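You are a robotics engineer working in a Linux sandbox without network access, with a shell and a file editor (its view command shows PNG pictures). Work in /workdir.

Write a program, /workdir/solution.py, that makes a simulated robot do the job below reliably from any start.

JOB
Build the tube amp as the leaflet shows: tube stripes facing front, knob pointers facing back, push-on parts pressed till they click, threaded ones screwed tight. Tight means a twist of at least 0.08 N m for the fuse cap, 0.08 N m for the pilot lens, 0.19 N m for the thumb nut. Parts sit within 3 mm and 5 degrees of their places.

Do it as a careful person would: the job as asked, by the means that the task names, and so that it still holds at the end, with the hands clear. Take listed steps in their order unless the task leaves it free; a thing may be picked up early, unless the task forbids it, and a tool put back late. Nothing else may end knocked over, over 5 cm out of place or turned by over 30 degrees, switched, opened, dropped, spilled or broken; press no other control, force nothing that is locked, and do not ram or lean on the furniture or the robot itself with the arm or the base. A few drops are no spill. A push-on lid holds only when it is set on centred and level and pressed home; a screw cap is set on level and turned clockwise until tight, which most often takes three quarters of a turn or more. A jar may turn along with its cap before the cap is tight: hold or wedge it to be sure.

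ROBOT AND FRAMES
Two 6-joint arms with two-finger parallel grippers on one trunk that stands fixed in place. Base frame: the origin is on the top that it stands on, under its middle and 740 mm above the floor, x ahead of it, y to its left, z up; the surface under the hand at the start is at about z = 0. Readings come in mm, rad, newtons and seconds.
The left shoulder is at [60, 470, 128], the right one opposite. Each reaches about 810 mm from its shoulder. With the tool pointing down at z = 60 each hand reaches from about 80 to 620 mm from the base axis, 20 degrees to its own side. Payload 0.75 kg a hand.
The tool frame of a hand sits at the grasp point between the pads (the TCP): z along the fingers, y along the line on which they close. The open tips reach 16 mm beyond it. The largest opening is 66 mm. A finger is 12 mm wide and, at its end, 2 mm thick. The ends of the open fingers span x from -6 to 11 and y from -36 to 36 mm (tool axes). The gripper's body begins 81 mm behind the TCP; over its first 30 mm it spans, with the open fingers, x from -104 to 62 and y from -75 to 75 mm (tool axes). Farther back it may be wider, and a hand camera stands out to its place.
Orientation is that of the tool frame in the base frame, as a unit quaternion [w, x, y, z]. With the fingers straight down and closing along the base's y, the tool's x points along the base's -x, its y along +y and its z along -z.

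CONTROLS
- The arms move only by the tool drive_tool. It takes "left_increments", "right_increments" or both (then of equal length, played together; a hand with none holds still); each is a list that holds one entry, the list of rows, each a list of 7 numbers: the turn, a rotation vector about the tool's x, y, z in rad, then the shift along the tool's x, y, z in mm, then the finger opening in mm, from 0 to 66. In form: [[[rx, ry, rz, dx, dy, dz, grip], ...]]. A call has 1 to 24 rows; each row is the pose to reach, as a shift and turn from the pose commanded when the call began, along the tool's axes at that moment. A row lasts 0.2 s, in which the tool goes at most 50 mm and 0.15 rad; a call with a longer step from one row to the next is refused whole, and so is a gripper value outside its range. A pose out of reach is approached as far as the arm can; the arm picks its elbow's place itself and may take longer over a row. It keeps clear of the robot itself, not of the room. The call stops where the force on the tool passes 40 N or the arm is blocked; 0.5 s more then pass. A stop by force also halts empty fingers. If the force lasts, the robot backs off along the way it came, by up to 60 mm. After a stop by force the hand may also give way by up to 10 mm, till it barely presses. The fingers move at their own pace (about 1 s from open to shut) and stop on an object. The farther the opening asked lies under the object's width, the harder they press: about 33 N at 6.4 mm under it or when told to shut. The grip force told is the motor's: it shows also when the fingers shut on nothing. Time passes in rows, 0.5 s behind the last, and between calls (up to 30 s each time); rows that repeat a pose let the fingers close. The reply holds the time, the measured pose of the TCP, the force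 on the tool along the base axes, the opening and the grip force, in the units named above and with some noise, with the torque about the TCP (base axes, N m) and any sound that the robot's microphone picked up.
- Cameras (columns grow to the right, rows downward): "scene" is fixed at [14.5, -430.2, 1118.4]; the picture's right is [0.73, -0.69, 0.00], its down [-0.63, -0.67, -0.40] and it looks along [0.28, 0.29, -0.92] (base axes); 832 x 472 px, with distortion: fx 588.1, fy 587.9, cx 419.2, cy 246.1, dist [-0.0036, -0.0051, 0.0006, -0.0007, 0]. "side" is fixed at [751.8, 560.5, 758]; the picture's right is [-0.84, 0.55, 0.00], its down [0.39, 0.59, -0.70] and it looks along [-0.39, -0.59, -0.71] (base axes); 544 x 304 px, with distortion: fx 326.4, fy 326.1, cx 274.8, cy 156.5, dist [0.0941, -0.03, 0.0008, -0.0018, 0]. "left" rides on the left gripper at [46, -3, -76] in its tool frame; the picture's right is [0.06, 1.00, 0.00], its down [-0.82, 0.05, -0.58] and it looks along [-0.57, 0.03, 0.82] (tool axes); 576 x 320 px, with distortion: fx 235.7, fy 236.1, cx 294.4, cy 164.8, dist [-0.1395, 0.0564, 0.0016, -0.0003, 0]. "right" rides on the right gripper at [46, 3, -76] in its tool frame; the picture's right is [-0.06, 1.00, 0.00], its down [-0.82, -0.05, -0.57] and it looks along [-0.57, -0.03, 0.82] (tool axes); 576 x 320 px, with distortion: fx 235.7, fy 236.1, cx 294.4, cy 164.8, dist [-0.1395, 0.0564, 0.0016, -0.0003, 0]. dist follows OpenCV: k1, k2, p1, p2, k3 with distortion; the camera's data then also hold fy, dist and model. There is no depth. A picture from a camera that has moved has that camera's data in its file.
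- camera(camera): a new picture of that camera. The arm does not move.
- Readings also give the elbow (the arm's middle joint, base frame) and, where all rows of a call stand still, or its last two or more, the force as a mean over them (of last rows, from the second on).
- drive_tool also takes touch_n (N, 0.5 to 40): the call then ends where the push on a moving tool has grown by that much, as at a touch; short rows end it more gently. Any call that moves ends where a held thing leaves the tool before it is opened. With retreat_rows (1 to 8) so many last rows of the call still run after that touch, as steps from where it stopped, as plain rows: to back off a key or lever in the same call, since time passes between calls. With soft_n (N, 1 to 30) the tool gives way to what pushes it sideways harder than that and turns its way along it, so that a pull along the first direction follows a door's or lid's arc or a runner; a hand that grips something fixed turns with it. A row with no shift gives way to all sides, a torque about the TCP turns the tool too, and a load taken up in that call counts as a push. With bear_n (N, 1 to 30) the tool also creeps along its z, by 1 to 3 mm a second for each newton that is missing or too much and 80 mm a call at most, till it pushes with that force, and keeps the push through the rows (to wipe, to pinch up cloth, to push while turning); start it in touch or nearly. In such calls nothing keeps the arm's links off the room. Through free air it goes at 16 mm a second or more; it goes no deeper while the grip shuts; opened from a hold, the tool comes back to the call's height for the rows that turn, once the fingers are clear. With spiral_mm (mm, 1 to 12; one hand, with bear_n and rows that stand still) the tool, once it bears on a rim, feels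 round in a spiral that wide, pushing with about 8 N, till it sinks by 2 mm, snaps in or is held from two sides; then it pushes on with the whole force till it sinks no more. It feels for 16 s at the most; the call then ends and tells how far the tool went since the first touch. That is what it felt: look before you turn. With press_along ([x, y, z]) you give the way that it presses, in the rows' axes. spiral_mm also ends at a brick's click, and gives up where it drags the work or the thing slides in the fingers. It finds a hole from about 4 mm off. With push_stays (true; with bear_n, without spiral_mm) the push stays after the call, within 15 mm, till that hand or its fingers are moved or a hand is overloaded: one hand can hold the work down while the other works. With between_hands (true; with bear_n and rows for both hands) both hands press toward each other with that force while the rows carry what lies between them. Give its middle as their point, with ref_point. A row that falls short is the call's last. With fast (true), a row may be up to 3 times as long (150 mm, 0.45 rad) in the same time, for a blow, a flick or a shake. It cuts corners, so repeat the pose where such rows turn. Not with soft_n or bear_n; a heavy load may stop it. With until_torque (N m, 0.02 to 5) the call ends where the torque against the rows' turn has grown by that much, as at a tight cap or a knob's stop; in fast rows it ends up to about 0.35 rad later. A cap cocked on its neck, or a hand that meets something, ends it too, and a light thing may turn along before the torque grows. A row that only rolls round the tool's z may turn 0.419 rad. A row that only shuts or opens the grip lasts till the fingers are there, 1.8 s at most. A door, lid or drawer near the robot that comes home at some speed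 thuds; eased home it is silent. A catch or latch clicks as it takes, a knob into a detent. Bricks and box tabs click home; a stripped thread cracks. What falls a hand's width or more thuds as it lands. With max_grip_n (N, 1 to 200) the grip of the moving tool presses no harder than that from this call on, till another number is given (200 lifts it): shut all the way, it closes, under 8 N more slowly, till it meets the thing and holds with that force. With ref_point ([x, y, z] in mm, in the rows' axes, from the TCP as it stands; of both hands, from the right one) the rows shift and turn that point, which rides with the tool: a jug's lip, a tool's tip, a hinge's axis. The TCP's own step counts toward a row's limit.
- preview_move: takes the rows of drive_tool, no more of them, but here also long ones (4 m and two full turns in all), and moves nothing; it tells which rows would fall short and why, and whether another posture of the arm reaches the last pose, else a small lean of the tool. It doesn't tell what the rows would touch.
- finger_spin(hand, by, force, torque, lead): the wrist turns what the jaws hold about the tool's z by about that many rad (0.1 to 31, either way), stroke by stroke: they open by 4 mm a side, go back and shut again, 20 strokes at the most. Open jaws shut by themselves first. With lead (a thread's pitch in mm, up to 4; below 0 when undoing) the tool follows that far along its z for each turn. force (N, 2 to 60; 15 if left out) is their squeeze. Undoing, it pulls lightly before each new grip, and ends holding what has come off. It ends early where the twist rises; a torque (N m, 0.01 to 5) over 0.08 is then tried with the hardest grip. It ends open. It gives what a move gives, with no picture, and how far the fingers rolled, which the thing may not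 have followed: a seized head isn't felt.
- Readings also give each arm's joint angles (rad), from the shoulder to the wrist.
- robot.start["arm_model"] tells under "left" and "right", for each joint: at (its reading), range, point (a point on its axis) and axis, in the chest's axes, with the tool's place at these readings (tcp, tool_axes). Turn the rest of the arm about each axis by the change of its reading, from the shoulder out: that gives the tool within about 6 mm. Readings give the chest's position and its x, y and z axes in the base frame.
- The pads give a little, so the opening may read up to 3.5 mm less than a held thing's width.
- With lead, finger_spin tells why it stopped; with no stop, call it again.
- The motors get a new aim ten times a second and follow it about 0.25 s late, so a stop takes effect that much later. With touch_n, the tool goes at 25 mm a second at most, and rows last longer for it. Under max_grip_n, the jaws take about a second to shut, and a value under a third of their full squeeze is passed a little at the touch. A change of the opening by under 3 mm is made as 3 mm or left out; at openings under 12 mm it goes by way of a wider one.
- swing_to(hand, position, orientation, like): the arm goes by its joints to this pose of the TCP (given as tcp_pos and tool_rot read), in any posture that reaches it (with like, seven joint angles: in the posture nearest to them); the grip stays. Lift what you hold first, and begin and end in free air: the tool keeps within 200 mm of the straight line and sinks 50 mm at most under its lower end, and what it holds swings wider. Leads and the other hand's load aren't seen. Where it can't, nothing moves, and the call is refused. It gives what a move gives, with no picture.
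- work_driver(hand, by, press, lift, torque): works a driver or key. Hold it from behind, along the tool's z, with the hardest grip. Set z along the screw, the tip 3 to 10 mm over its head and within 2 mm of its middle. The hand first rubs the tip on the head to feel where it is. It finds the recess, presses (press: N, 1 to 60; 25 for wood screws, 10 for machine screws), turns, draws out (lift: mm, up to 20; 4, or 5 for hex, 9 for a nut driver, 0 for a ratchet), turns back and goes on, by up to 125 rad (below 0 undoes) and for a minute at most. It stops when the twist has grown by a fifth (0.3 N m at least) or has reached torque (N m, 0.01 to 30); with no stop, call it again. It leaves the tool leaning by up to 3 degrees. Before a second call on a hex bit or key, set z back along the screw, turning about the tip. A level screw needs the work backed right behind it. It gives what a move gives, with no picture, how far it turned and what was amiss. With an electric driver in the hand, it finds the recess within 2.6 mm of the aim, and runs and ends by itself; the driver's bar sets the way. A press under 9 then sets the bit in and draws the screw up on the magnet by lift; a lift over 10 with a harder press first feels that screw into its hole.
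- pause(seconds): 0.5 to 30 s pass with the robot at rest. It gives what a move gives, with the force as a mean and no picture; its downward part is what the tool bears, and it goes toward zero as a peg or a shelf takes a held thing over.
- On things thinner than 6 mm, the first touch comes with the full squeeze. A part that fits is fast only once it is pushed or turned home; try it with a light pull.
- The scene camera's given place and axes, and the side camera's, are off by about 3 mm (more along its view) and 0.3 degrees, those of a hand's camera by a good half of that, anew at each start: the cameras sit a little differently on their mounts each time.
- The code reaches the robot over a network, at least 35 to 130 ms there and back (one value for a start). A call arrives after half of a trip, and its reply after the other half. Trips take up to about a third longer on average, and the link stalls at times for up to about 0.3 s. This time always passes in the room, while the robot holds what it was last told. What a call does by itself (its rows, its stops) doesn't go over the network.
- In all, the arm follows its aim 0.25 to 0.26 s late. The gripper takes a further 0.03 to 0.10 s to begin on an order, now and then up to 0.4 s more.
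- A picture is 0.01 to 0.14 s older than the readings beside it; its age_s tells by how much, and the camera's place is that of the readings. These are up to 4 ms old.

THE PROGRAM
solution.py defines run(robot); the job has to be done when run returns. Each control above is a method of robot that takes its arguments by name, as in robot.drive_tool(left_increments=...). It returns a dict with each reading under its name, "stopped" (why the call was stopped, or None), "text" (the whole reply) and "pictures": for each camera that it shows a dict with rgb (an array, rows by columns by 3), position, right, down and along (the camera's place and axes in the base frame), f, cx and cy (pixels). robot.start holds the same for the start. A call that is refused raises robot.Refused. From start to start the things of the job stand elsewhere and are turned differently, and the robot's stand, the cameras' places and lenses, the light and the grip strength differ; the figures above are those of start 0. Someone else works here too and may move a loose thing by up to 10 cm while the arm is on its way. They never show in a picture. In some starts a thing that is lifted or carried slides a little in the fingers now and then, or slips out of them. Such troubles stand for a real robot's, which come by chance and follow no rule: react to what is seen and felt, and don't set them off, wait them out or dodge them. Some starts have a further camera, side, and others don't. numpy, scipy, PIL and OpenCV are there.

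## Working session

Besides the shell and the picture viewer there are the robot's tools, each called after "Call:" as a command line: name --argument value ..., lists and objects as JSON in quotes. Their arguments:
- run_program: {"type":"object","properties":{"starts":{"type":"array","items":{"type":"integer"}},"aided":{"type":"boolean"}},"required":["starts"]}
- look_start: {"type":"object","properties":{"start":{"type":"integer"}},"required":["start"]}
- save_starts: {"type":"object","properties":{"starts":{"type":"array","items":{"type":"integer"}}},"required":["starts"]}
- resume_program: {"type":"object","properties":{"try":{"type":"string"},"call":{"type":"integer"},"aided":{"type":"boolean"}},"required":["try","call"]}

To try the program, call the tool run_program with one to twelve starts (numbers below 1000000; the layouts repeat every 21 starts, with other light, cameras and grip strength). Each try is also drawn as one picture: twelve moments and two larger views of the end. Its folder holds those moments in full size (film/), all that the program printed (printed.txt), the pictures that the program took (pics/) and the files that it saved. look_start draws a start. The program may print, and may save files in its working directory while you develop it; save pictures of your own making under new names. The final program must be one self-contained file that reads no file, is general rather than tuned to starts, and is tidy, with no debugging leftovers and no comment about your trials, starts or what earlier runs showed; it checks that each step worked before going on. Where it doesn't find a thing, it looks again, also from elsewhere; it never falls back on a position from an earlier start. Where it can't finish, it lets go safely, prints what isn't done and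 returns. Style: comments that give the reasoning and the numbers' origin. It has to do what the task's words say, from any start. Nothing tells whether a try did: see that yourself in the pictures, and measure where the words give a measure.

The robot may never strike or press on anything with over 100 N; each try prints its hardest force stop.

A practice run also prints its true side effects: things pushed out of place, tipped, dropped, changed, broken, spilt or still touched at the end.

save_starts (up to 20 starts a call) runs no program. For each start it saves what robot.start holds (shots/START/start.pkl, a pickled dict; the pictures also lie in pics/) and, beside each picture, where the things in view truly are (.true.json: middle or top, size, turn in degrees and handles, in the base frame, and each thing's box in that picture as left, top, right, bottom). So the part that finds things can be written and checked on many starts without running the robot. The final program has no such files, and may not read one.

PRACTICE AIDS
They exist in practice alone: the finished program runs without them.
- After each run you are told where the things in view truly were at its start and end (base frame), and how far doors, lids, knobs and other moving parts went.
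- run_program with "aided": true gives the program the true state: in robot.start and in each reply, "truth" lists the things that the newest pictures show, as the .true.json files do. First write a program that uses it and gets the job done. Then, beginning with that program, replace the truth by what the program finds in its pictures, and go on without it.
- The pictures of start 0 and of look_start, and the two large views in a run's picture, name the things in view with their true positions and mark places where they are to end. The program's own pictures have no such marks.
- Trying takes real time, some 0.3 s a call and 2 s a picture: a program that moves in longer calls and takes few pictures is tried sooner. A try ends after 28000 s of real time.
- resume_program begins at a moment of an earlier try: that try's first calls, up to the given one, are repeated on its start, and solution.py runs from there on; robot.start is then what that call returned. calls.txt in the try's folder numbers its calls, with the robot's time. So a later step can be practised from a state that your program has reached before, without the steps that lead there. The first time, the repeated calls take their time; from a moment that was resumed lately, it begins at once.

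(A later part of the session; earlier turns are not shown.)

```bash
cd /workdir && cat src/g_plan.py && cat src/i_job.py
```

```text
# ------------------------------------------------------------------------------------------------
# Choosing arm and grasp, and a place to set a part down on where no one grasp will do
# ------------------------------------------------------------------------------------------------

HOVER = 14.0  # how far a part or the finger tips stay above what they are to meet, till a picture has been taken
PUSH_GAP = 3.0  # how far behind a part the tips come down to push it


@dataclass
class Move:
    cost: float
    arm: Arm
    grasp: np.ndarray  # the tool's pose in the part's frame
    seat: Seat
    spin: np.ndarray  # the part's pose in the seat's frame
    stroke: float = 0.0  # how far the hand can then turn it clockwise


def rise_for(kind, frame, tools):
    """How far the open hand must go up for its tips to clear a part in this pose."""
    top = (apply(frame, kind.spheres[:, :3])[:, 2] + kind.spheres[:, 3]).max()
    return top + HOVER - (place_of(tools) + TIP * axis_of(tools))[..., 2]


def strokes(costs):
    """For each grasp: through how many spins the hand can turn on clockwise."""
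    free, steps = np.isfinite(costs), 0
    for step in range(1, costs.shape[-1]):
        free = free & np.isfinite(np.roll(costs, step, -1))
        steps = steps + free
    return steps


def links(first, second):
    """The cost of one grasp in two poses, by the part's spin in the second: spins x arms x grips x grasp's spins."""
    return np.array([first + np.roll(second, -spin, -1) for spin in range(first.shape[-1])])


def levelling(frame):
    """The spin about its axis from which grasps are tabled for a part in this pose, so that some close level."""
    return turn(Z, np.arctan2(-frame[2, 1], -frame[2, 0]) * (abs(frame[2, 2]) < 0.98))


class Planner:
    def __init__(self, cell):
        self.cell = cell
        self.snags = []  # the tool's poses where the present step has gone wrong before

    def shyness(self, tools):
        """A cost for being placed and turned like one of the snags, so that the next try is another one."""
        twists = [twist_between(snag, tools) / [0.6, 0.6, 0.6, 25, 25, 100] for snag in self.snags]
        return sum(1.5 * np.exp(-(twist ** 2).sum(-1)) for twist in twists)

    def costs(self, part, frame, depth=0.0, wanted=True):
        """What each grasp of the part in this pose costs, by arm, grip and spin. The cost is infinite where an arm
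        can't come straight down to it. It grows with the hand's tilt, near things and joint limits, and for
        a stretched arm, whose height is hard to set."""
        cell, kind = self.cell, part.kind
        tools = frame @ kind.grasps
        tilt, slant = angle_between(axis_of(tools), -Z), np.abs(tools[..., 2, 1])
        costs, solids = np.full((2, *tilt.shape), np.inf), cell.furniture + cell.things([part])
        for arm, cost, chosen in zip(cell.arms, costs, np.broadcast_to(wanted & (tilt < rad(68)) & (slant < 0.55), costs.shape)):
            heights = np.array([0, 0.3, 1])[:, None] * np.maximum(rise_for(kind, frame, tools[chosen]), depth + HOVER)
            joints = arm.joints_for(shift(z=heights) @ tools[chosen])
            slack, gap = joint_slack(joints).min(0), np.zeros(chosen.sum())
            free = (slack > 0) & (np.ptp(joints, axis=0).max(-1) < 1)
            for stage in joints[::-1]:
                gap[free] = cell.gaps(arm, stage[free], kind.opening, solids)
                free &= gap > 1
            cost[chosen] = np.where(free, 0.5 * (tilt[chosen] / rad(45)) ** 2 + (slant[chosen] / 0.35) ** 2
                                    + np.maximum(1 - gap / 6, 0) ** 2 + np.maximum(1 - slack / 0.2, 0) ** 2
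                                    + np.maximum(2.1 - 2 * joints[0, :, 2], 0) ** 2, np.inf)
        off_middle = 0 if kind.round else np.abs(kind.grasps[..., 0, 3]) / 150  # the guard would hang askew
        return costs + off_middle + self.shyness(tools)

    def ease(self, part, frame):
        """The cost of the best grasp of the part in this pose."""
        return self.costs(part, frame @ levelling(frame)).min()

    def seat_costs(self, part, seat, frame):
        """The costs in a socket count double, and a thread wants long strokes. Also gives those, in rad."""
        costs = 2 * self.costs(part, frame, seat.depth * (part.seat is None))
        # A camera that looks along a long part's axis sees neither its lower end nor how it leans.
        sights = apply(part.kind.grasps, [place_of(self.cell.arms[0].mount)])[..., 0, :]
        costs += (part.kind.height > 30) * 1.5 * np.maximum(1 - np.hypot(sights[..., 0], sights[..., 1]) / 60, 0)
        turns = strokes(costs) * 2 * np.pi / part.kind.spins
        return costs + (seat.torque > 0) * 2.5 / (turns + 0.3), turns

    def best(self, part, costs, seat, spins, turns=None):
        """The cheapest move among the links with these spins."""
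        kind, costs = part.kind, costs[spins]
        costs = costs + self.cell.random.uniform(0, 0.05, costs.shape)  # so that a second try differs from the first
        spin, arm, grip, around = np.unravel_index(costs.argmin(), costs.shape)
        stroke = 0 if turns is None else turns[arm, grip, (around + spins[spin]) % kind.spins]
        return Move(costs.min(), self.cell.arms[arm], kind.grasps[grip, around], seat, kind.spun(spins[spin]), stroke)

    def stopovers(self, part, pitch):
        """Free places for setting the part down with its axis at this angle from the vertical."""
        cell, kind, others = self.cell, part.kind, self.cell.obstacles([part])
        rings = [] if pitch else [ring for ring in cell.rings(kind) if kind.fits_among(cell.loose_solids([part]), ring.frame, 1)]
        if not pitch and kind.sections[0][2] < 0.3 * kind.core:  # it doesn't stand safely on its stem
            return rings
        places = cell.places(FIELD_X, FIELD_Y)
        reach = np.ones((int(kind.size / 2) + 3,) * 2)
        flat = cv2.erode(places[..., 2], reach) == cv2.dilate(places[..., 2], reach)
        places = places[::4, ::4][(flat & (places[..., 2] < PLATE))[::4, ::4]]
        room = np.min([solid.distance(places + 15 * Z) for solid in others], 0)
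        out = np.array([norm(places - arm.shoulder, axis=1) for arm in cell.arms])
        merits = np.where((room > kind.size * np.sin(pitch) + 30) & (out.min(0) > 250), np.minimum(room, 90) - out.max(0) / 10, -np.inf)
        frames, yaws = [], np.arange(0, 360, 60 if np.sin(pitch) > 0.1 else 360)
        while np.isfinite(merits).any() and len(frames) < max(6 * len(yaws), 10):
            place = places[merits.argmax()]
            merits[norm(places - place, axis=1) < 80] = -np.inf
            rests = turn(Z, rad(yaws + 30 * (len(frames) % 12 == 6))) @ turn(Y, pitch)
            frames += list(pose(place + kind.rest_height(pitch) * Z) @ rests @ shift(z=-kind.core))
        return rings + [Seat(kind, None, frame) for frame in frames]

    def plan(self, part, seat):
        """The next move: to the seat if a good grasp fits both ends, else to where the part can be taken anew."""
        kind, spins, level = part.kind, np.arange(part.kind.spins), levelling(part.frame)
        here = self.costs(part, part.frame @ level)
        there, turns = self.seat_costs(part, seat, seat.frame @ level)
        move = self.best(part, links(here, there), seat, spins[:1] if kind.marked else spins, turns)
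        move.cost = move.cost if part.oriented else np.inf

        wanted = np.isfinite(here + np.zeros_like(there)).any(-1, keepdims=True) | np.isfinite(there).any(-1, keepdims=True)
        # Upright is best. What is upside down and hemmed in may first have to go to a freer place as it is.
        upright = np.full(here.shape, np.inf)
        for pitch, enough in ((0, 3), (np.pi / 2, 8), (angle_between(axis_of(part.frame), Z), 99)):
            for stop in self.stopovers(part, pitch) if move.cost > enough else ():
                between = self.costs(part, stop.frame, stop.depth, wanted)
                onward = links(there, between).min((1, 2, 3))
                if not part.oriented:  # the mark must come round to the other side
                    onward = 4 + (stop.frame @ kind.spun(spins))[:, :3, 1] @ (part.frame @ level)[:3, 1] + 6 * pitch
                # Where two moves won't do either, the part should get upright, or to where it can be set upright.
                upright = upright if pitch else np.minimum(upright, between)
                detour = 20 + 3 * pitch + min(links(upright, between).min(), 5) / 2 + self.cell.random.uniform(0, 0.5)
                onward = np.minimum(onward if kind.marked else np.full(kind.spins, onward.min()), detour)
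                way = self.best(part, links(here, between) + 1.5 + onward[:, None, None, None], stop, spins)
                move = min(move, way, key=lambda option: option.cost)
        if np.isinf(move.cost):
            raise Trouble(f"no way is found to bring the {kind.name} to its place")
        move.grasp, move.spin = level @ move.grasp, (level if move.seat is seat else np.eye(4)) @ move.spin @ inv(level)
        return move

    def plan_stroke(self, part):
        """The grasp from which a threaded part can best be turned on."""
        costs, turns = self.seat_costs(part, part.seat, part.frame)
        move = self.best(part, costs[None], part.seat, [0], turns)
        if np.isinf(move.cost):
            raise Trouble(f"no arm can turn the {part.kind.name}")
        return move

    def plan_press(self, part, opening):
        """The pose in which the finger tips best stand on top of a seated part. Gives arm, pose and the point of touch."""
        cell, leans = self.cell, rad(np.arange(-60, 61, 10))
        points = np.array([(PAD - 6 * np.sign(lean), 0, TIP) for lean in leans])  # a leaning tip stands on its lower edge
        tools = (part.seat.frame @ shift(z=part.kind.height) @ turn(Z, rad(np.arange(0, 360, 15)))[:, None]
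                 @ turn(Y, leans) @ HAND_DOWN @ pose(-points))
        options = []
        for arm in cell.arms:
            joints = arm.joints_for(shift(z=[0, 2 * HOVER])[:, None, None] @ tools)
            slack = joint_slack(joints).min(0)
            for at in zip(*np.nonzero(slack > 0)):
                gap = cell.gaps(arm, joints[0][at], opening, cell.furniture + cell.things([part]))
                cost = 2 * leans[at[1]] ** 2 + max(1 - gap / 8, 0) ** 2 + max(1 - slack[at] / 0.3, 0) ** 2 + self.shyness(tools[at])
                options += [(cost, arm, tools[at], points[at[1]])] * bool(gap > 1)
        if not options:
            raise Trouble(f"no arm can press on the {part.kind.name}")
        return min(options, key=lambda option: option[0])[1:]

    def pushes(self, part, floor):
        """Ways and lengths by which the part can slide to where it is easier to take, the best first."""
        kind, (x, y, z) = part.kind, axis_of(part.frame)
        others = self.cell.obstacles([part]) + [board.solids()[0] for board in self.cell.boards if floor < BOARD_TOP]
        lengths, options = np.arange(0, 91, 5), []
        for step in range(8):
            way = turn(Z, np.arctan2(y, x) + step * np.pi / 4)[:3, 0]
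            gaps = clearance(others, apply(pose(np.outer(lengths, way)) @ part.frame, kind.spheres[:, :3]), kind.spheres[:, 3])
            level = self.cell.floors(part.core + np.outer(lengths + 5, way))[:, 2] == floor  # it must not fall off a board
            rolls = abs(z) < 0.2 and step % 4 > 0  # pushed from the side, what lies flat may roll anywhere
            for length in lengths[np.cumprod(level & (gaps > min(gaps[0], 1) - 1.5)) > 0][3::3]:
                ease = max(self.ease(part, pose(slid * way) @ part.frame) for slid in (length - 4, length + 2))
                # Where no push promises a grasp, any one at least makes the part lie differently.
                options.append((min(ease, self.cell.random.uniform(20, 25)) + length / 100 + 3 * rolls, way, length))
        return [option[1:] for option in sorted(options, key=lambda option: option[0])]

    def plan_push(self, part):
        """A push with the shut finger tips that frees a wedged part. Gives the arm, the tool's first pose and the shift."""
        cell, arm, fingers = self.cell, self.cell.nearest_arm(part.core), hand_spheres(0)[:2 * len(FINGER_SPHERES)]
        x, y, floor = cell.floors(part.core[None])[0]
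        solids, backs = cell.furniture + cell.things([part]), np.arange(8, part.kind.size + 40, 1.5)
        for way, length in self.pushes(part, floor)[:20]:
            # The hand's spin, its lean about x and y, its offset to the side and its lift are drawn at random, then round the best ones.
            draws, push = cell.random.normal(0, [2, 0.4, 0.4, 2, 8], (1200, 5)), (length + PUSH_GAP) * way
            for _ in range(4):
                # The lower the tips the better, but between a round part and a wall there is room only higher up.
                lifts = np.minimum(np.abs(draws[:, 4]), max(min(part.core[2] - floor, 16), 3))
                hands = (pose(np.outer(draws[:, 3], np.cross(Z, way)) + np.outer(lifts, Z), rotation(draws[:, 1:4] * [1, 1, 0]))
                         @ turn(Z, draws[:, 0]))
                tools = pose((x, y, floor + 6) - np.outer(backs, way))[:, None] @ hands @ HAND_DOWN @ shift(-PAD, 0, -TIP)
                back = (clearance(part.solids(), apply(tools, fingers[:, :3]), fingers[:, 3]) > PUSH_GAP).argmax(0)
                tools = tools[back, np.arange(len(draws))]
                joints = arm.joints_for(pose([0 * Z, push / 2, push, 20 * Z, 60 * Z, push + 60 * Z])[:, None] @ tools)
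                free = (joint_slack(joints).min(0) > 0.05) & (np.ptp(joints, axis=0).max(-1) < 1) & (back > 0)
                gap = np.full(len(draws), -99.0)
                gap[free] = cell.gaps(arm, joints[:, free], 0, solids).min(0)
                costs = (backs[back] / 10 + ((draws[:, 1:] / [1, 1, 6, 12]) ** 2).sum(1) + 6 * np.maximum(1 - gap / 6, 0) ** 2
                         + self.shyness(tools))
                draws = np.repeat(draws[np.argsort(costs)[:15]], 25, 0) + cell.random.normal(0, [0.15, 0.05, 0.05, 1, 1.5], (375, 5))
            if gap[costs.argmin()] > 1:
                return arm, tools[costs.argmin()], push
        raise Trouble(f"the fingers find no room at the {part.kind.name}")


# ------------------------------------------------------------------------------------------------
# The job
# ------------------------------------------------------------------------------------------------

TRIES = 7  # for each step


class Job(Fitter):
    def __init__(self, robot):
        super().__init__(robot)
        self.seats = self.cell.seats

    def loose_part(self, seat):
        """The part that stands loose in the seat, or else the one of its kind that is easiest to take."""
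        loose = [part for part in self.cell.parts if part.kind is seat.kind and part.seat in (None, seat)]
        if not loose:
            raise Trouble(f"no {seat.kind.name} is to be seen")
        return min(loose, key=lambda part: (not seat.holds(part.frame), self.planner.ease(part, part.frame)))

    def confirm(self, part):
        if not self.cell.inspect(part):
            raise Trouble(f"a {part.kind.name} is not where it seemed to be")

    def plan_with_care(self, part, seat):
        """Plans a move, and anew as long as the hand would come near other parts that haven't been looked at closely."""
        hand = hand_spheres(part.kind.opening)
        while True:
            move = self.planner.plan(part, seat)
            centres = apply(part.frame @ move.grasp, hand[:, :3])
            near = [other for other in self.cell.parts
                    if not other.checked and not other.seat and clearance(other.solids(), centres, hand[:, 3]) < 15]
            if not near:
                return move
            for other in near:
                self.confirm(other)

    def bring(self, seat):
        """Brings a part to the seat, by way of other places if need be, and holds it there. Gives the last move."""
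        part = self.loose_part(seat)
        for _ in range(6):
            self.confirm(part)
            if self.planner.ease(part, part.frame) > 5.5:  # no grasp at all, or only such as have failed
                self.push_free(part)
                continue
            move = self.plan_with_care(part, seat)
            self.pick(part, move)
            self.set_in(part, move)
            if move.seat is seat:
                seat.part, part.seat = part, seat
                return move
            self.open_and_rise(move.arm, part)
            part.loosen(4, 3)
        raise Trouble(f"the {part.kind.name} does not come to its place")

    def check_seated(self, seat, arm):
        """Looks at the part that the hand has just let go of. Gives how high it is above home, or None if it doesn't show."""
        part = seat.part
        self.cell.slid()
        view, offset = self.cell.look(arm), inv(seat.frame) @ part.frame
        part.frame = seat.frame @ shift(z=np.clip(offset[2, 3], 0, seat.play)) @ turn(Z, yaw_of(offset))
        part.doubt = np.zeros((6, 6))
        if not self.sight(part, view, (0.5, 0.5, 3), (0.4, 0.4, 1.5), part.frame):
            return None
        return place_of(part.frame - seat.frame)[2]

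    def push_on(self, seat):
        move = self.bring(seat)
        arm, part = move.arm, seat.part
        # The guard only lies on its posts; all else clicks, some parts already while they are set in.
        clicked = self.cell.ear.clicks > 0 or seat.play and self.press(arm, seat.frame @ move.spin @ inv(part.hold), place_of(part.hold))
        self.open_and_rise(arm, part)
        height = self.check_seated(seat, arm)
        if seat.play and not clicked and height is not None:
            arm, clicked = self.press_on_top(part)
            height = self.check_seated(seat, arm)
        if not clicked and (seat.play or height is None or height > 2.5):
            raise Trouble(f"the {part.kind.name} has not gone home")
        # Nothing sets a part straight in its socket, nor does it turn once it has clicked: it must come out again.
        if part.kind.marked and abs(self.cell.read_mark(part) or 0) > rad(4):
            raise Trouble(f"the {part.kind.name} faces the wrong way")

    def screw_in(self, seat):
        if not seat.filled:
            move = self.bring(seat)
            self.stroke(move.arm, seat.part, move.stroke, TIGHT_TWIST)  # till the thread has caught, the part would lean when let go
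            self.open_and_rise(move.arm, seat.part)
        part = seat.part
        for _ in range(45):  # a nut takes 38 rad, and far from the arm a stroke is short
            offset = inv(seat.frame) @ part.frame
            part.frame = seat.frame @ shift(z=np.clip(offset[2, 3], 0, seat.play)) @ turn(Z, yaw_of(offset))
            move = self.planner.plan_stroke(part)
            self.grip(part, move)
            seated = self.stroke(move.arm, part, move.stroke, SEATED_TWIST)
            # A stop takes the load off, so that a second, slow twist starts from nothing and proves the tightness.
            tight = seated and self.stroke(move.arm, part, 0.6, TIGHT_TWIST, 0.04)
            self.open_and_rise(move.arm, part)
            self.cell.slid()
            if tight:
                height = self.check_seated(seat, move.arm)
                if height is None or height < 2.5:
                    return
                # Tight while still high: the thread is crossed.
                self.grip(part, move)
                self.stroke(move.arm, part, -1.5, 1)
                self.open_and_rise(move.arm, part)
        raise Trouble(f"the {part.kind.name} does not get tight")

    def fill(self, seat):
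        (self.screw_in if seat.torque else self.push_on)(seat)
        seat.part.frame, seat.fast = seat.frame, True

    def empty_hands(self):
        """Puts back what a hand holds, unless it stands in its seat or is gone."""
        for arm in self.cell.arms:
            part = arm.part
            if part:
                arm.relax()
                part.move(arm.tool @ part.hold)
            if part and arm.width < part.kind.width - 8:
                arm.part = part.hold = None
                self.cell.lose(part)
            elif part:
                if not part.seat:
                    self.lift_clear(arm)
                    self.set_in(part, part.way_back)
                self.open_and_rise(arm, part)

    def recover(self, seat):
        """After a trouble: frees the hands and makes sure of where things are."""
        cell = self.cell
        self.planner.snags += [arm.tool for arm in cell.arms]
        self.empty_hands()
        cell.follow_stands()
        for part in cell.parts:
            part.checked = False
        if cell.ear.clicks < 0:  # a pop without a snap: the nearest push-on part has been levered out
            cell.ear.clicks, fast = 0, [other for other in self.seats[::-1] if other.fast and other.play and not other.torque]
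            if fast:
                self.press_on_top(min(fast, key=lambda other: norm(place_of(other.frame - seat.frame)[:2])).part)
            cell.ear.clicks = 0
        part = seat.part
        if seat.filled:
            part.seat = None
            if cell.inspect(part) and seat.torque and seat.holds(part.frame) and axis_of(part.frame)[2] > np.cos(rad(8)):
                part.seat = seat  # its thread has caught
        for kind in KINDS.values():
            if cell.missing(kind) and (kind is seat.kind or kind in cell.last_seen):
                cell.look_for(kind)

    def persist(self, step, remedy):
        """Tries a step, with the remedy before each further try. Says whether it worked."""
        for attempt in range(TRIES):
            try:
                if attempt:
                    remedy()
                step()
                return True
            except (Trouble, self.cell.robot.Refused) as trouble:
                print(f"Trouble: {trouble}.")
        return False

    def build(self):
        if not self.persist(self.cell.get_to_know, self.empty_hands):
            raise Trouble("the things are not found")
        for seat in self.seats:
            self.cell.ear.clicks, self.planner.snags = 0, []
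            # A part that is in its seat, though not proved fast, doesn't stand in the way of the next steps.
            if not self.persist(lambda: self.fill(seat), lambda: self.recover(seat)) and not seat.filled:
                raise Trouble(f"the {seat.kind.name} can't be fitted")
            self.empty_hands()

    def withdraw(self):
        """Lets go and takes the arms away, as far as that can be done."""
        try:
            self.empty_hands()
        except (Trouble, self.cell.robot.Refused):
            for arm in self.cell.arms:
                if arm.part:
                    arm.glide(shift(z=-60) @ arm.tool, step=4, touch_n=8)
                    self.open_and_rise(arm, arm.part)
        for arm in self.cell.arms:
            self.cell.park(arm)


def run(robot):
    job = Job(robot)
    for stage in (job.build, job.withdraw):
        try:
            stage()
        except (Trouble, robot.Refused) as trouble:
            print(f"Stopped: {trouble}.")
    left = [seat.kind.name for seat in job.seats if not seat.fast]
    print("Not done: " + ", ".join(left) if left else "The amp is built.")
```

```bash
cd /workdir && cat src/d_shapes.py && cat src/e_arm.py
```

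```text
# ------------------------------------------------------------------------------------------------
# What the things look like
# ------------------------------------------------------------------------------------------------
# All sizes come from fitting these models to close hand-camera pictures taken from many sides.

class Printed:
    """A shape whose edges and dots lie on its top, so that the same ones show from anywhere above."""

    def __init__(self, edges, dots=()):
        self.edges, self.dots = np.vstack(edges), np.reshape(dots, (-1, 3))

    def marks(self, eye):
        return self.edges, self.dots

    def sketches(self, frames, eye):
        return frames, self.edges[::1 + len(self.edges) // 150], None


class Turned:
    """A shape that is round about its z. Its origin is the middle of its lower end."""

    def __init__(self, outline, rims, bends=(), glass=None, paints=(), mark=()):
        """Outline, rims and bends are pairs of z and radius. The outline bounds what is opaque, from the
        bottom up. Rims always show as edges; bends, the soft corners of a dome, only where the sight grazes
        them. Glass is a clear wall: z from, z to and radius. Paints are z, radius and colour of places on
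        the surface. The mark is the edges of a stripe or pointer."""
        self.outline = np.array(outline, float)
        self.height = self.outline[-1, 0]
        self.walls = [(*low, *high) for low, high in zip(self.outline, self.outline[1:]) if high[0] - low[0] > 1.4]
        if glass:
            self.walls.append((glass[0], glass[2], glass[1], glass[2]))
        self.rims, self.bends = (np.vstack([np.zeros((0, 7))] + [ring(0, 0, z, r, 0, int(8 + 2.4 * r)) for z, r in circles])
                                 for circles in (rims, bends))
        self.mark = np.vstack(mark) if mark else None
        spots = np.array([(r * np.cos(a), r * np.sin(a), z, PAINTS.index(paint))
                          for z, r, paint in paints for a in rad([-50, -25, 0, 25, 50])])
        # For searching: a fixed number of edge points and painted spots, as seen from every 10 degrees of height.
        self.edge_table, self.spot_table = [], []
        for angle in rad(np.arange(5, 180, 10)):
            eye = 300 * (np.sin(angle) * X + np.cos(angle) * Z) + self.height / 2 * Z
            edges, shown = self.marks(eye)[0], ~self.covers(spots[:, :3], eye)
            self.edge_table.append(edges[np.linspace(0, len(edges) - 1, 60).astype(int)])
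            self.spot_table.append(np.c_[spots[:, :3], np.where(shown, spots[:, 3], -1)])
        self.edge_table, self.spot_table = np.array(self.edge_table), np.array(self.spot_table)

    def facing(self, points, eye, dz):
        """Above zero where the wall dz higher than each point is turned toward the eye."""
        z, radius = points[:, 2] + dz, np.hypot(points[:, 0], points[:, 1])
        slope = (np.interp(z + 0.01, *self.outline.T) - np.interp(z - 0.01, *self.outline.T)) / 0.02
        return (np.c_[points[:, :2], -slope * radius] * (eye - points)).sum(1)

    def covers(self, points, eye):
        """Whether the shape hides these points of its own from the eye."""
        ray = points[..., None, :] + unit(eye - points)[..., None, :] * np.geomspace(1, 70, 16)[:, None]
        radius = np.interp(ray[..., 2], *self.outline.T, left=0, right=0)
        return (np.hypot(ray[..., 0], ray[..., 1]) < radius - 0.2).any(-1)

    def marks(self, eye):
        """The edges that an eye at this place sees, and no dots."""
        grazed = self.facing(self.bends[:, :3], eye, -0.1) * self.facing(self.bends[:, :3], eye, 0.1) < 0
        edges = [self.rims, self.bends[grazed]]
        for z0, r0, z1, r1 in self.walls:
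            graze = (r0 + (r1 - r0) / (z1 - z0) * (eye[2] - z0)) / np.hypot(*eye[:2])
            for side in (-1, 1) * int(abs(graze) < 1):
                a = np.arctan2(eye[1], eye[0]) + side * np.arccos(graze)
                out, count = np.array([np.cos(a), np.sin(a), 0]), int(np.ceil((z1 - z0) / 2.5))
                edges.append(line(r0 * out + z0 * Z, r1 * out + z1 * Z, 0, 2 * count + 1)[1::2])
        edges = np.vstack(edges)
        return edges[~self.covers(edges[:, :3], eye)], np.zeros((0, 3))

    def facing_mark(self, eyes):
        """The cosine of the angle at which these eyes see the mark: a pointer lies on the top, a stripe on the wall."""
        middle = self.mark[:, :3].mean(0)
        return unit(eyes - middle) @ (Z if middle[2] >= self.height else unit(middle * [1, 1, 0]))

    def sketches(self, frames, eye):
        """The frames turned to face the eye, and the tabled edges and spots for each."""
        x, y, z = np.einsum("ni,nij->jn", eye - place_of(frames), frames[:, :3, :3])
        row = np.minimum(np.arctan2(np.hypot(x, y), z - self.height / 2) // rad(10), 17).astype(int)
        return frames @ turn(Z, np.arctan2(y, x)), self.edge_table[row], self.spot_table[row]


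class Marked:
    """A turned shape together with its stripe or pointer, once it is known roughly where that is."""

    def __init__(self, shape):
        self.shape = shape

    def marks(self, eye):
        edges, dots = self.shape.marks(eye)
        return np.vstack([edges] + [self.shape.mark] * int(self.shape.facing_mark(eye) > 0.3)), dots


def rectangle(x, y, z, polarity=0, count=25, corner=6):
    """Edge points of a level rectangle with these half sides, without its corners."""
    corners = np.array([(-x, -y, z), (x, -y, z), (x, y, z), (-x, y, z)], float)
    return np.vstack([line(a + corner * unit(b - a), b - corner * unit(b - a), polarity, count)
                      for a, b in zip(corners, np.roll(corners, -1, 0))])


# The chassis's frame lies on the table under the middle octal socket; x runs to the right and y to the back.
PLATE = 56.0
FUSE_AT, LENS_AT = (-155.0, -82.0), (157.0, -82.0)
KNOBS_AT = [(x, -72.0) for x in (34.0, 73.0, 112.0)]
SMALL_AT = [(x, -60.0) for x in (-104.0, -58.0, -12.0)]
CLAMPS_AT = [(x, 74.0) for x in (-29.0, 29.0)]
OCTALS_AT = [(x, 0.0) for x in (-58.0, 0.0, 58.0)]
POSTS_AT = [(x, 0.0) for x in (-104.0, 104.0)]
FUSE_TOP, LENS_TOP, SHAFT_TOP, SMALL_TOP, CLAMP_TOP, OCTAL_TOP = 79.0, 66.0, 70.0, 64.5, 68.0, 71.0
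POST_TOP, STUD_TOP = 160.0, 180.0

CHASSIS = Printed(
    [ring(*at, OCTAL_TOP - 0.55, 17.8, 0, 40) for at in OCTALS_AT]
    + [ring(*at, SMALL_TOP, 12.1, -1) for at in SMALL_AT] + [ring(*at, SMALL_TOP - 1, 6.2, 1, 20) for at in SMALL_AT]
    + [ring(*at, CLAMP_TOP, 15.7, 1, 36) for at in CLAMPS_AT]
    + [ring(*FUSE_AT, FUSE_TOP, 8.9, 0, 20), ring(*LENS_AT, LENS_TOP - 0.4, 10, 0, 20), ring(*LENS_AT, LENS_TOP, 7.5, 0, 20),
       line((-178.8, 105, 53.5), (-178.8, -105, 53.5), -1), line((178.8, -105, 53.5), (178.8, 105, 53.5), -1),
       line((170, 110.1, 52), (-170, 110.1, 52), -1, 40), line((-170, -110.1, 52), (170, -110.1, 52), -1, 40)],
    # Printed dots round the knob shafts, and the octal sockets' pin holes but for the two beside the keyway.
    [(x + 16.2 * np.sin(a), y + 16.2 * np.cos(a), PLATE) for x, y in KNOBS_AT for a in rad(np.arange(-135, 136, 27))]
    + [(x + 8.9 * np.cos(a), y + 8.9 * np.sin(a), OCTAL_TOP) for x, y in OCTALS_AT for a in rad(np.arange(-22.5, 203, 45))])
CHASSIS_BODY = box((-184, 184), (-110, 110), (0, PLATE))
CHASSIS_FITTINGS = (
    [box((side * 88, side * 171), (63, 96), (PLATE, PLATE + 62)) for side in (-1, 1)]
    + [box((side * 99, side * 160), (50, 108), (PLATE, PLATE + 54)) for side in (-1, 1)]
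    + [cylinder(*at, (PLATE, POST_TOP), 7) for at in POSTS_AT] + [cylinder(*at, (POST_TOP, STUD_TOP), 3) for at in POSTS_AT]
    + [cylinder(*at, (PLATE, OCTAL_TOP), 18) for at in OCTALS_AT] + [cylinder(*at, (PLATE, SMALL_TOP), 12) for at in SMALL_AT]
    + [cylinder(*at, (PLATE, CLAMP_TOP), 18) for at in CLAMPS_AT] + [cylinder(*at, (PLATE, SHAFT_TOP), 3) for at in KNOBS_AT]
    + [cylinder(*FUSE_AT, (PLATE, FUSE_TOP), 9), cylinder(*LENS_AT, (PLATE, LENS_TOP), 10)])

# Two boards hold the parts: one has rings for the tubes, the other rings for fuse and lens and rests for the guard.
BOARD_TOP = 8.0
BOARD_BODY = box((-126, 126), (-99, 99), (0, BOARD_TOP))
SMALL_RINGS, BIG_RINGS = ([(x, y) for y in (-62.0, 0.0, 62.0)] for x in (-96.0, -32.0))
FUSE_RING, LENS_RING = (90.0, 68.0), (90.0, 12.0)
TUBE_BOARD = Printed([rectangle(126, 99, BOARD_TOP, 0, 30)] + [ring(*at, 16.3, r, 0, 10) for at in SMALL_RINGS for r in (6.3, 13.4)]
                     + [ring(*at, 23.5, r, 0, 10) for at in BIG_RINGS for r in (4.3, 17.9)])
TUBE_BOARD_FITTINGS = [cylinder(*at, (0, 16), 13.5) for at in SMALL_RINGS] + [cylinder(*at, (0, 23.5), 18) for at in BIG_RINGS]
KNOB_BOARD = Printed([rectangle(126, 99, BOARD_TOP, 0, 30), ring(*FUSE_RING, 30, 8.9, 0, 20), ring(*FUSE_RING, 30, 3.7, 0, 10),
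                      ring(*LENS_RING, 16, 10.4, 0, 20), ring(*LENS_RING, 16, 6.4, 0, 14)])
KNOB_BOARD_FITTINGS = ([cylinder(*FUSE_RING, (0, 30), 9), cylinder(*LENS_RING, (0, 16), 10.5)]
                       + [box((x - 6, x + 6), (-90, -30), (0, 20)) for x in (-65, 65)])

# The leaflet stands on a wedge, 422 wide, and leans back by 28 degrees. Its frame lies at the middle of its foot.
LEAN = turn(Y, rad(28))
LEAFLET = Printed([moved_edges(LEAN, edges) for edges in (line((0, 205, 1), (0, -205, 1), -1, 60),
                                                          line((0, 211, 10), (0, 211, 200)), line((0, -211, 10), (0, -211, 200)))])
LEAFLET_BODY = box((0, 150), (-213, 213), (-80, 310)).moved(LEAN)


def octal_tube(height, base):
    """A big tube: spigot, base with its stripe, and in the glass a mica disc, the anode and a mirror dome."""
    dome = [(height - 8, 13.4), (height - 4, 11.2)]
    return Turned([(0, 4), (14, 4), (14, 15.8), (34, 15.8), (34, 4), (42, 4), (42, 13), (42.6, 13), (42.6, 7),
                   (height - 12.3, 7), (height - 12.3, 14.2), *dome, (height + 0.8, 0)],
                  [(14, 15.8), (34, 15.8), (42.6, 13), (42.6, 7), (height - 12.3, 14.2)], dome, (34, height - 11, 14.3),
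                  [(20, 15.8, base), (28, 15.8, base), (52, 7, "dark"), (height - 22, 7, "dark")],
                  [line((3.1, -16.1, 17), (3.1, -16.1, 32), -1, 10), line((-3.1, -16.1, 32), (-3.1, -16.1, 17), -1, 10)])


GUARD_BODY, GUARD_PITCH = box((-118, 118), (-23, 23), (0, 8)), 12
LENS_DOME = [(20.3, 8.3), (22.7, 6.9), (24.1, 3.9)]
SMALL_DOME = [(46.4, 10), (50.8, 7.6)]
SHAPES = {
    "fuse cap": Turned([(0, 3), (21.3, 3), (21.3, 12.1), (35, 12.1)], [(0, 3), (21.3, 12.1), (35, 12.1)],
                       paints=[(2, 3, "glint"), (19, 3, "glint"), (28, 12.1, "grey"), (35, 6, "grey")]),
    "pilot lens": Turned([(0, 6), (7, 6), (7, 11.7), (18, 11.7), (18, 9.1), *LENS_DOME, (24.6, 0)],
                         [(0, 6), (7, 6), (7, 11.7), (18, 11.7), (18, 9.1)], LENS_DOME,
                         paints=[(*at, "green") for at in LENS_DOME] + [(3, 6, "glint"), (12, 11.7, "glint")]),
    "knob": Turned([(0, 12.5), (2, 12.5), (2, 10.9), (18, 10.3)], [(0, 3.2), (1, 12.5), (18, 10.3)],
                   paints=[(0, 8, "dark"), (1, 12.5, "dark"), (7, 10.7, "dark"), (13, 10.5, "dark"), (18, 7, "grey")],
                   # So many points, because the pointer's edges are far clearer than the black outline.
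                   mark=[line((1.3, 1.5, 18.7), (1.3, 10, 18.7), -1, 100), line((-1.3, 10, 18.7), (-1.3, 1.5, 18.7), -1, 100)]),
    "small tube": Turned([(0, 1), (14, 1), (14, 9.3), (14.5, 9.3), (14.5, 5.1), (43.6, 5.1), (43.6, 10.3), *SMALL_DOME, (54.7, 0)],
                         [(14.5, 9.3), (14.5, 5.1), (43.6, 10.3)], SMALL_DOME, (7, 45, 10.5),
                         [(z, 5.1, "dark") for z in (19, 26, 33)] + [(52.5, 4, "grey")]),
    "shield": Turned([(0, 14.8), (10, 14.8), (13, 14.3), (60.2, 14.3), (62, 13)], [(0, 14.8), (0, 13.5), (62, 13), (62, 6.7)],
                     [(60.2, 14.3)], paints=[(z, 14.3, "red") for z in (15, 31, 47)] + [(62, 10, "red")]),
    "capacitor": Turned([(0, 13), (1, 14), (75, 14), (76, 13)], [(76, 11.5)], [(0, 13), (1, 14), (75, 14), (76, 13)],
                        paints=[(z, 14, "blue") for z in (15, 38, 61)] + [(0, 6, "blue"), (76, 6, "grey")]),
    "power tube": octal_tube(92, "dark"),
    "rectifier": octal_tube(84, "orange"),
    "guard": Printed([rectangle(118, 23, 8, 0, 20)] + [ring(x, 0, 8, 3.6, 0, 14) for x in (-104, 104)]
                     + [line((x + 2.6 * side, -14 * side, 8.4), (x + 2.6 * side, 14 * side, 8.4), -1, 4)
                        for x in np.arange(-78, 79, GUARD_PITCH) for side in (-1, 1)]),
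    "thumb nut": Turned([(0, 7), (4, 7), (4, 12.8), (14, 12.8)], [(0, 3.1), (0, 7), (4, 12.8), (14, 12.8), (14, 3.1)],
                        paints=[(4, 10, "brass"), (9, 12.8, "brass"), (14, 10, "brass"), (14, 6, "brass")]),
}




# ------------------------------------------------------------------------------------------------
# An arm: where it truly is, and how to get it where it should be
# ------------------------------------------------------------------------------------------------

# A joint comes to rest this far behind its command (friction) and this far below it (weight).
FRICTION = np.array([2.7, 15.0, 6.0, 2.5, 3.2, 3.4]) * 1e-3
SAG = np.array([0.0, 14.0, 5.0, 0.0, 3.0, 0.0]) * 1e-3
STIFFNESS = np.array([170, 220, 390, 62, 150, 20]) * 1e3  # N mm per rad, from pushing on the chassis
# What the readings leave open, as standard deviations: the joints' zeros, the twist of the arm's stand
# against the chassis as the scene camera has placed it, and the twist of the camera on its mount.
ERROR_SIZES = np.r_[rad([0.8, 0.5, 0.7, 2.0, 2.5, 3.0]), rad([0.2, 0.2, 0.6]), 6, 6, 1, rad([0.17] * 3), 1.3, 1.3, 1.8]
VIEW_ERROR = spread(0.08, 0.25)  # what these errors leave unexplained of a camera's pose
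ROW_TURN, ROW_SHIFT, ROWS = 0.14, 46.0, 20  # under drive_tool's limits, and a call stays under half a turn


class Ear:
    """Counts the push fits that are heard snapping home, less those that are heard popping out."""

    def __init__(self):
        self.clicks = 0

    def listen(self, reply):
        for sounds in reply["text"].split("heard:")[1:]:
            self.clicks += sounds.split("\n")[0].count("snap") - sounds.split("\n")[0].count("pop")
        return reply


class Arm:
    """Joint angles here are those read; poses are true ones, as far as the pictures have taught the errors."""

    def __init__(self, robot, side, ear):
        self.robot, self.side, self.ear = robot, side, ear
        model = robot.start["arm_model"][side]
        self.shoulder = np.add(robot.start["chest position"], model["point"][1])
        self.errors, self.doubt = np.zeros(18), np.diag(ERROR_SIZES ** 2)
        self.opening, self.part = FULL_OPENING, None
        self.note(robot.start)
        self.command, self.friction = self.joints - SAG, np.zeros(6)  # the latter: how far the command leads each joint
        self.lens = View(robot.start["pictures"][side], side)
        self.nominal_mount = inv(joint_frames(self.shoulder, self.joints)[-1]) @ self.lens.frame

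    def note(self, reply):
        """Takes over the readings of a reply."""
        w, *xyz = reply[self.side + "_tool_rot"]
        self.joints = solve_joints(self.shoulder, pose(reply[self.side + "_tcp_pos"], Rotation.from_quat([*xyz, w]).as_matrix()))
        self.width, self.bearing = reply[self.side + "_width"], reply[self.side + "_ft_force"][2]

    @property
    def stand(self):
        return pose(self.shoulder) @ nudged(np.eye(4), self.errors[6:12]) @ pose(-self.shoulder)

    @property
    def mount(self):
        return self.nominal_mount @ nudged(np.eye(4), self.errors[12:])

    @property
    def tool(self):
        return self.tool_at(self.joints)

    def tool_at(self, joints):
        return self.stand @ joint_frames(self.shoulder, joints + self.errors[:6])[-1]

    def joints_for(self, tool):
        return solve_joints(self.shoulder, inv(self.stand) @ tool) - self.errors[:6]

    def error_slopes(self, joints=None):
        """How each error twists the camera."""
        joints = self.joints if joints is None else joints
        tool = self.tool_at(joints)
        camera = tool @ self.mount
        return np.hstack([carried(place_of(camera) - place_of(tool)) @ jacobian(self.shoulder, joints + self.errors[:6]),
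                          carried(place_of(camera) - self.shoulder), np.kron(np.eye(2), camera[:3, :3])])

    def picture(self):
        picture = self.ear.listen(self.robot.camera(camera=self.side))["pictures"][self.side]
        # The arm creeps on a little after a move, and the picture comes with the fresher reading.
        self.joints = solve_joints(self.shoulder, camera_pose(picture) @ inv(self.nominal_mount))
        view = View(picture, self.side)
        view.joints = self.joints
        view.block_fingers(inv(self.mount), self.width)
        self.locate(view)
        return view

    def would_show(self, cameras, points):
        """For each of these poses of its camera: which points would be in the picture and clear of the fingers."""
        self.lens.block_fingers(inv(self.mount), self.opening)
        return self.lens.shows(self.lens.project(points, cameras))

    def locate(self, view):
        """Gives a view of this hand its pose, by the errors as they are known now."""
        slopes = self.error_slopes(view.joints)
        view.frame, view.doubt = self.tool_at(view.joints) @ self.mount, slopes @ self.doubt @ slopes.T + VIEW_ERROR

    def drive(self, rows, **options):
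        """Plays rows of turn and shift with the fingers' present order. Gives why it stopped, if it did."""
        rows = np.c_[rows, np.full(len(rows), self.opening)]
        reply = self.ear.listen(self.robot.drive_tool(**{self.side + "_increments": [rows.tolist()]}, **options))
        self.note(reply)
        stopped = reply["stopped"] or ("a pose is out of reach" if "out of reach" in reply["text"] else None)
        if stopped:
            self.command, self.friction = self.joints, np.clip(SAG, -FRICTION, FRICTION)  # a stop sets the command to the reading
        return stopped

    def strain(self, joints, force, point):
        """How far the command must lead the soft joints for the tool's point to push straight down with this force.
        A command that merely lies lower would also push sideways, and so tilt the part or slide the chassis."""
        lever = self.tool_at(joints)[:3, :3] @ point
        return -force * np.r_[np.cross(lever, Z), Z] @ jacobian(self.shoulder, joints + self.errors[:6]) / STIFFNESS

    def follow(self, path, rest=0, force=0.0, point=(0, 0, 0), pace=ROW_SHIFT, **options):
        """Moves through these joint angles, leading each joint by its friction, and pushing down if a force is given.
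        The command goes at most `pace` mm a row and stands still for `rest` rows at the end."""
        leads = [self.friction]
        for step in np.diff(np.vstack([self.joints, path]), axis=0):
            # A step of a tenth of the friction isn't worth turning the lead round, which is itself that uncertain.
            leads.append(np.clip(leads[-1] + 10 * step, -FRICTION, FRICTION))
        strains = np.array([self.strain(joints, force, point) for joints in path]) if force else 0
        commands = np.vstack([self.command, np.add(path, leads[1:]) - SAG + strains])
        while True:
            poses = joint_frames(self.shoulder, commands)[-1]
            steps = twist_between(poses[:-1], poses[1:])
            long = np.flatnonzero((norm(steps[:, :3], axis=1) > ROW_TURN) | (norm(steps[:, 3:], axis=1) > pace))
            if not len(long):
                break
            commands = np.insert(commands, long + 1, (commands[long] + commands[long + 1]) / 2, axis=0)
        poses = np.concatenate([poses] + [poses[-1:]] * rest)
        for first in range(0, len(poses) - 1, ROWS):
            rows = inv(poses[first]) @ poses[first + 1:first + 1 + ROWS]
            stopped = self.drive(np.c_[rotation_vector(rows[:, :3, :3]), place_of(rows)], **options)
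            if stopped:
                return stopped
        self.command, self.friction = commands[-1], leads[-1]
        if not force:  # in free air the readings show where the command truly lies
            self.friction = 0.7 * self.friction + 0.3 * np.clip(self.command + SAG - self.joints, -FRICTION, FRICTION)
            self.command = self.joints + self.friction - SAG
        return None

    def line(self, goal, step):
        """Joint angles along the straight line to a pose."""
        twist = twist_between(self.tool, goal)
        count = int(np.ceil(max(norm(twist[3:]) / step, norm(twist[:3]) / 0.1, 1e-6)))
        path = self.joints_for(nudged(self.tool, np.linspace(0, 1, count + 1)[1:, None] * twist))
        if joint_slack(path).min() < -0.1 or np.abs(np.diff(np.vstack([self.joints, path]), axis=0)).max() > 1.0:
            raise Trouble(f"the {self.side} arm can't go straight there")
        return path

    def glide(self, goal, step=12.0, **options):
        return self.follow(self.line(goal, step), **options)

    def settle(self, goal, point=(0, 0, 0), across=1.2, upright=1.8):
        """Goes straight to a pose and corrects till a point of the tool is within these mm of its place.
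        Each move ends about 1 mm off by chance, so finer limits only mean more tries."""
        def miss():
            return (apply(self.tool, [point]) - apply(goal, [point]))[0]

        for _ in range(4):
            off, bearing = miss(), self.bearing
            if norm(off[:2]) < across and abs(off[2]) < upright and norm(twist_between(self.tool, goal)[:3]) < rad(1):
                return
            # The shoulder has the most friction, and leaving the height as it is mostly spares it a reversal.
            stopped = self.glide(shift(z=off[2] * (abs(off[2]) < upright)) @ goal, rest=1)
            if stopped:
                raise Trouble(f"the {self.side} arm was stopped: {stopped}")
            # Friction alone reads up to about 11 N. Against something solid each correction adds some 8 N.
            if miss()[2] > upright and self.bearing > max(bearing + 5, 15):
                self.relax()
                raise Trouble(f"the {self.side} hand has come down on something")
        if norm(miss()[:2]) > 4.5 or abs(miss()[2]) > 10:
            raise Trouble(f"the {self.side} arm does not get to its place")

    def relax(self):
        """Takes the push off, and stays where it is."""
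        self.friction = np.zeros(6)
        self.follow([self.joints], pace=15)

    def feel_for_hole(self, radius):
        """Bears down lightly and feels round for the hole that a held part has missed."""
        self.drive(np.zeros((2, 6)), bear_n=8, spiral_mm=radius, press_along=(-self.tool[2, :3]).tolist())
        self.command, self.friction = self.joints, np.clip(SAG, -FRICTION, FRICTION)

    def set_fingers(self, opening, **options):
        self.opening = float(np.clip(opening, 0, FULL_OPENING))
        self.drive(np.zeros((1, 6)), **options)
```

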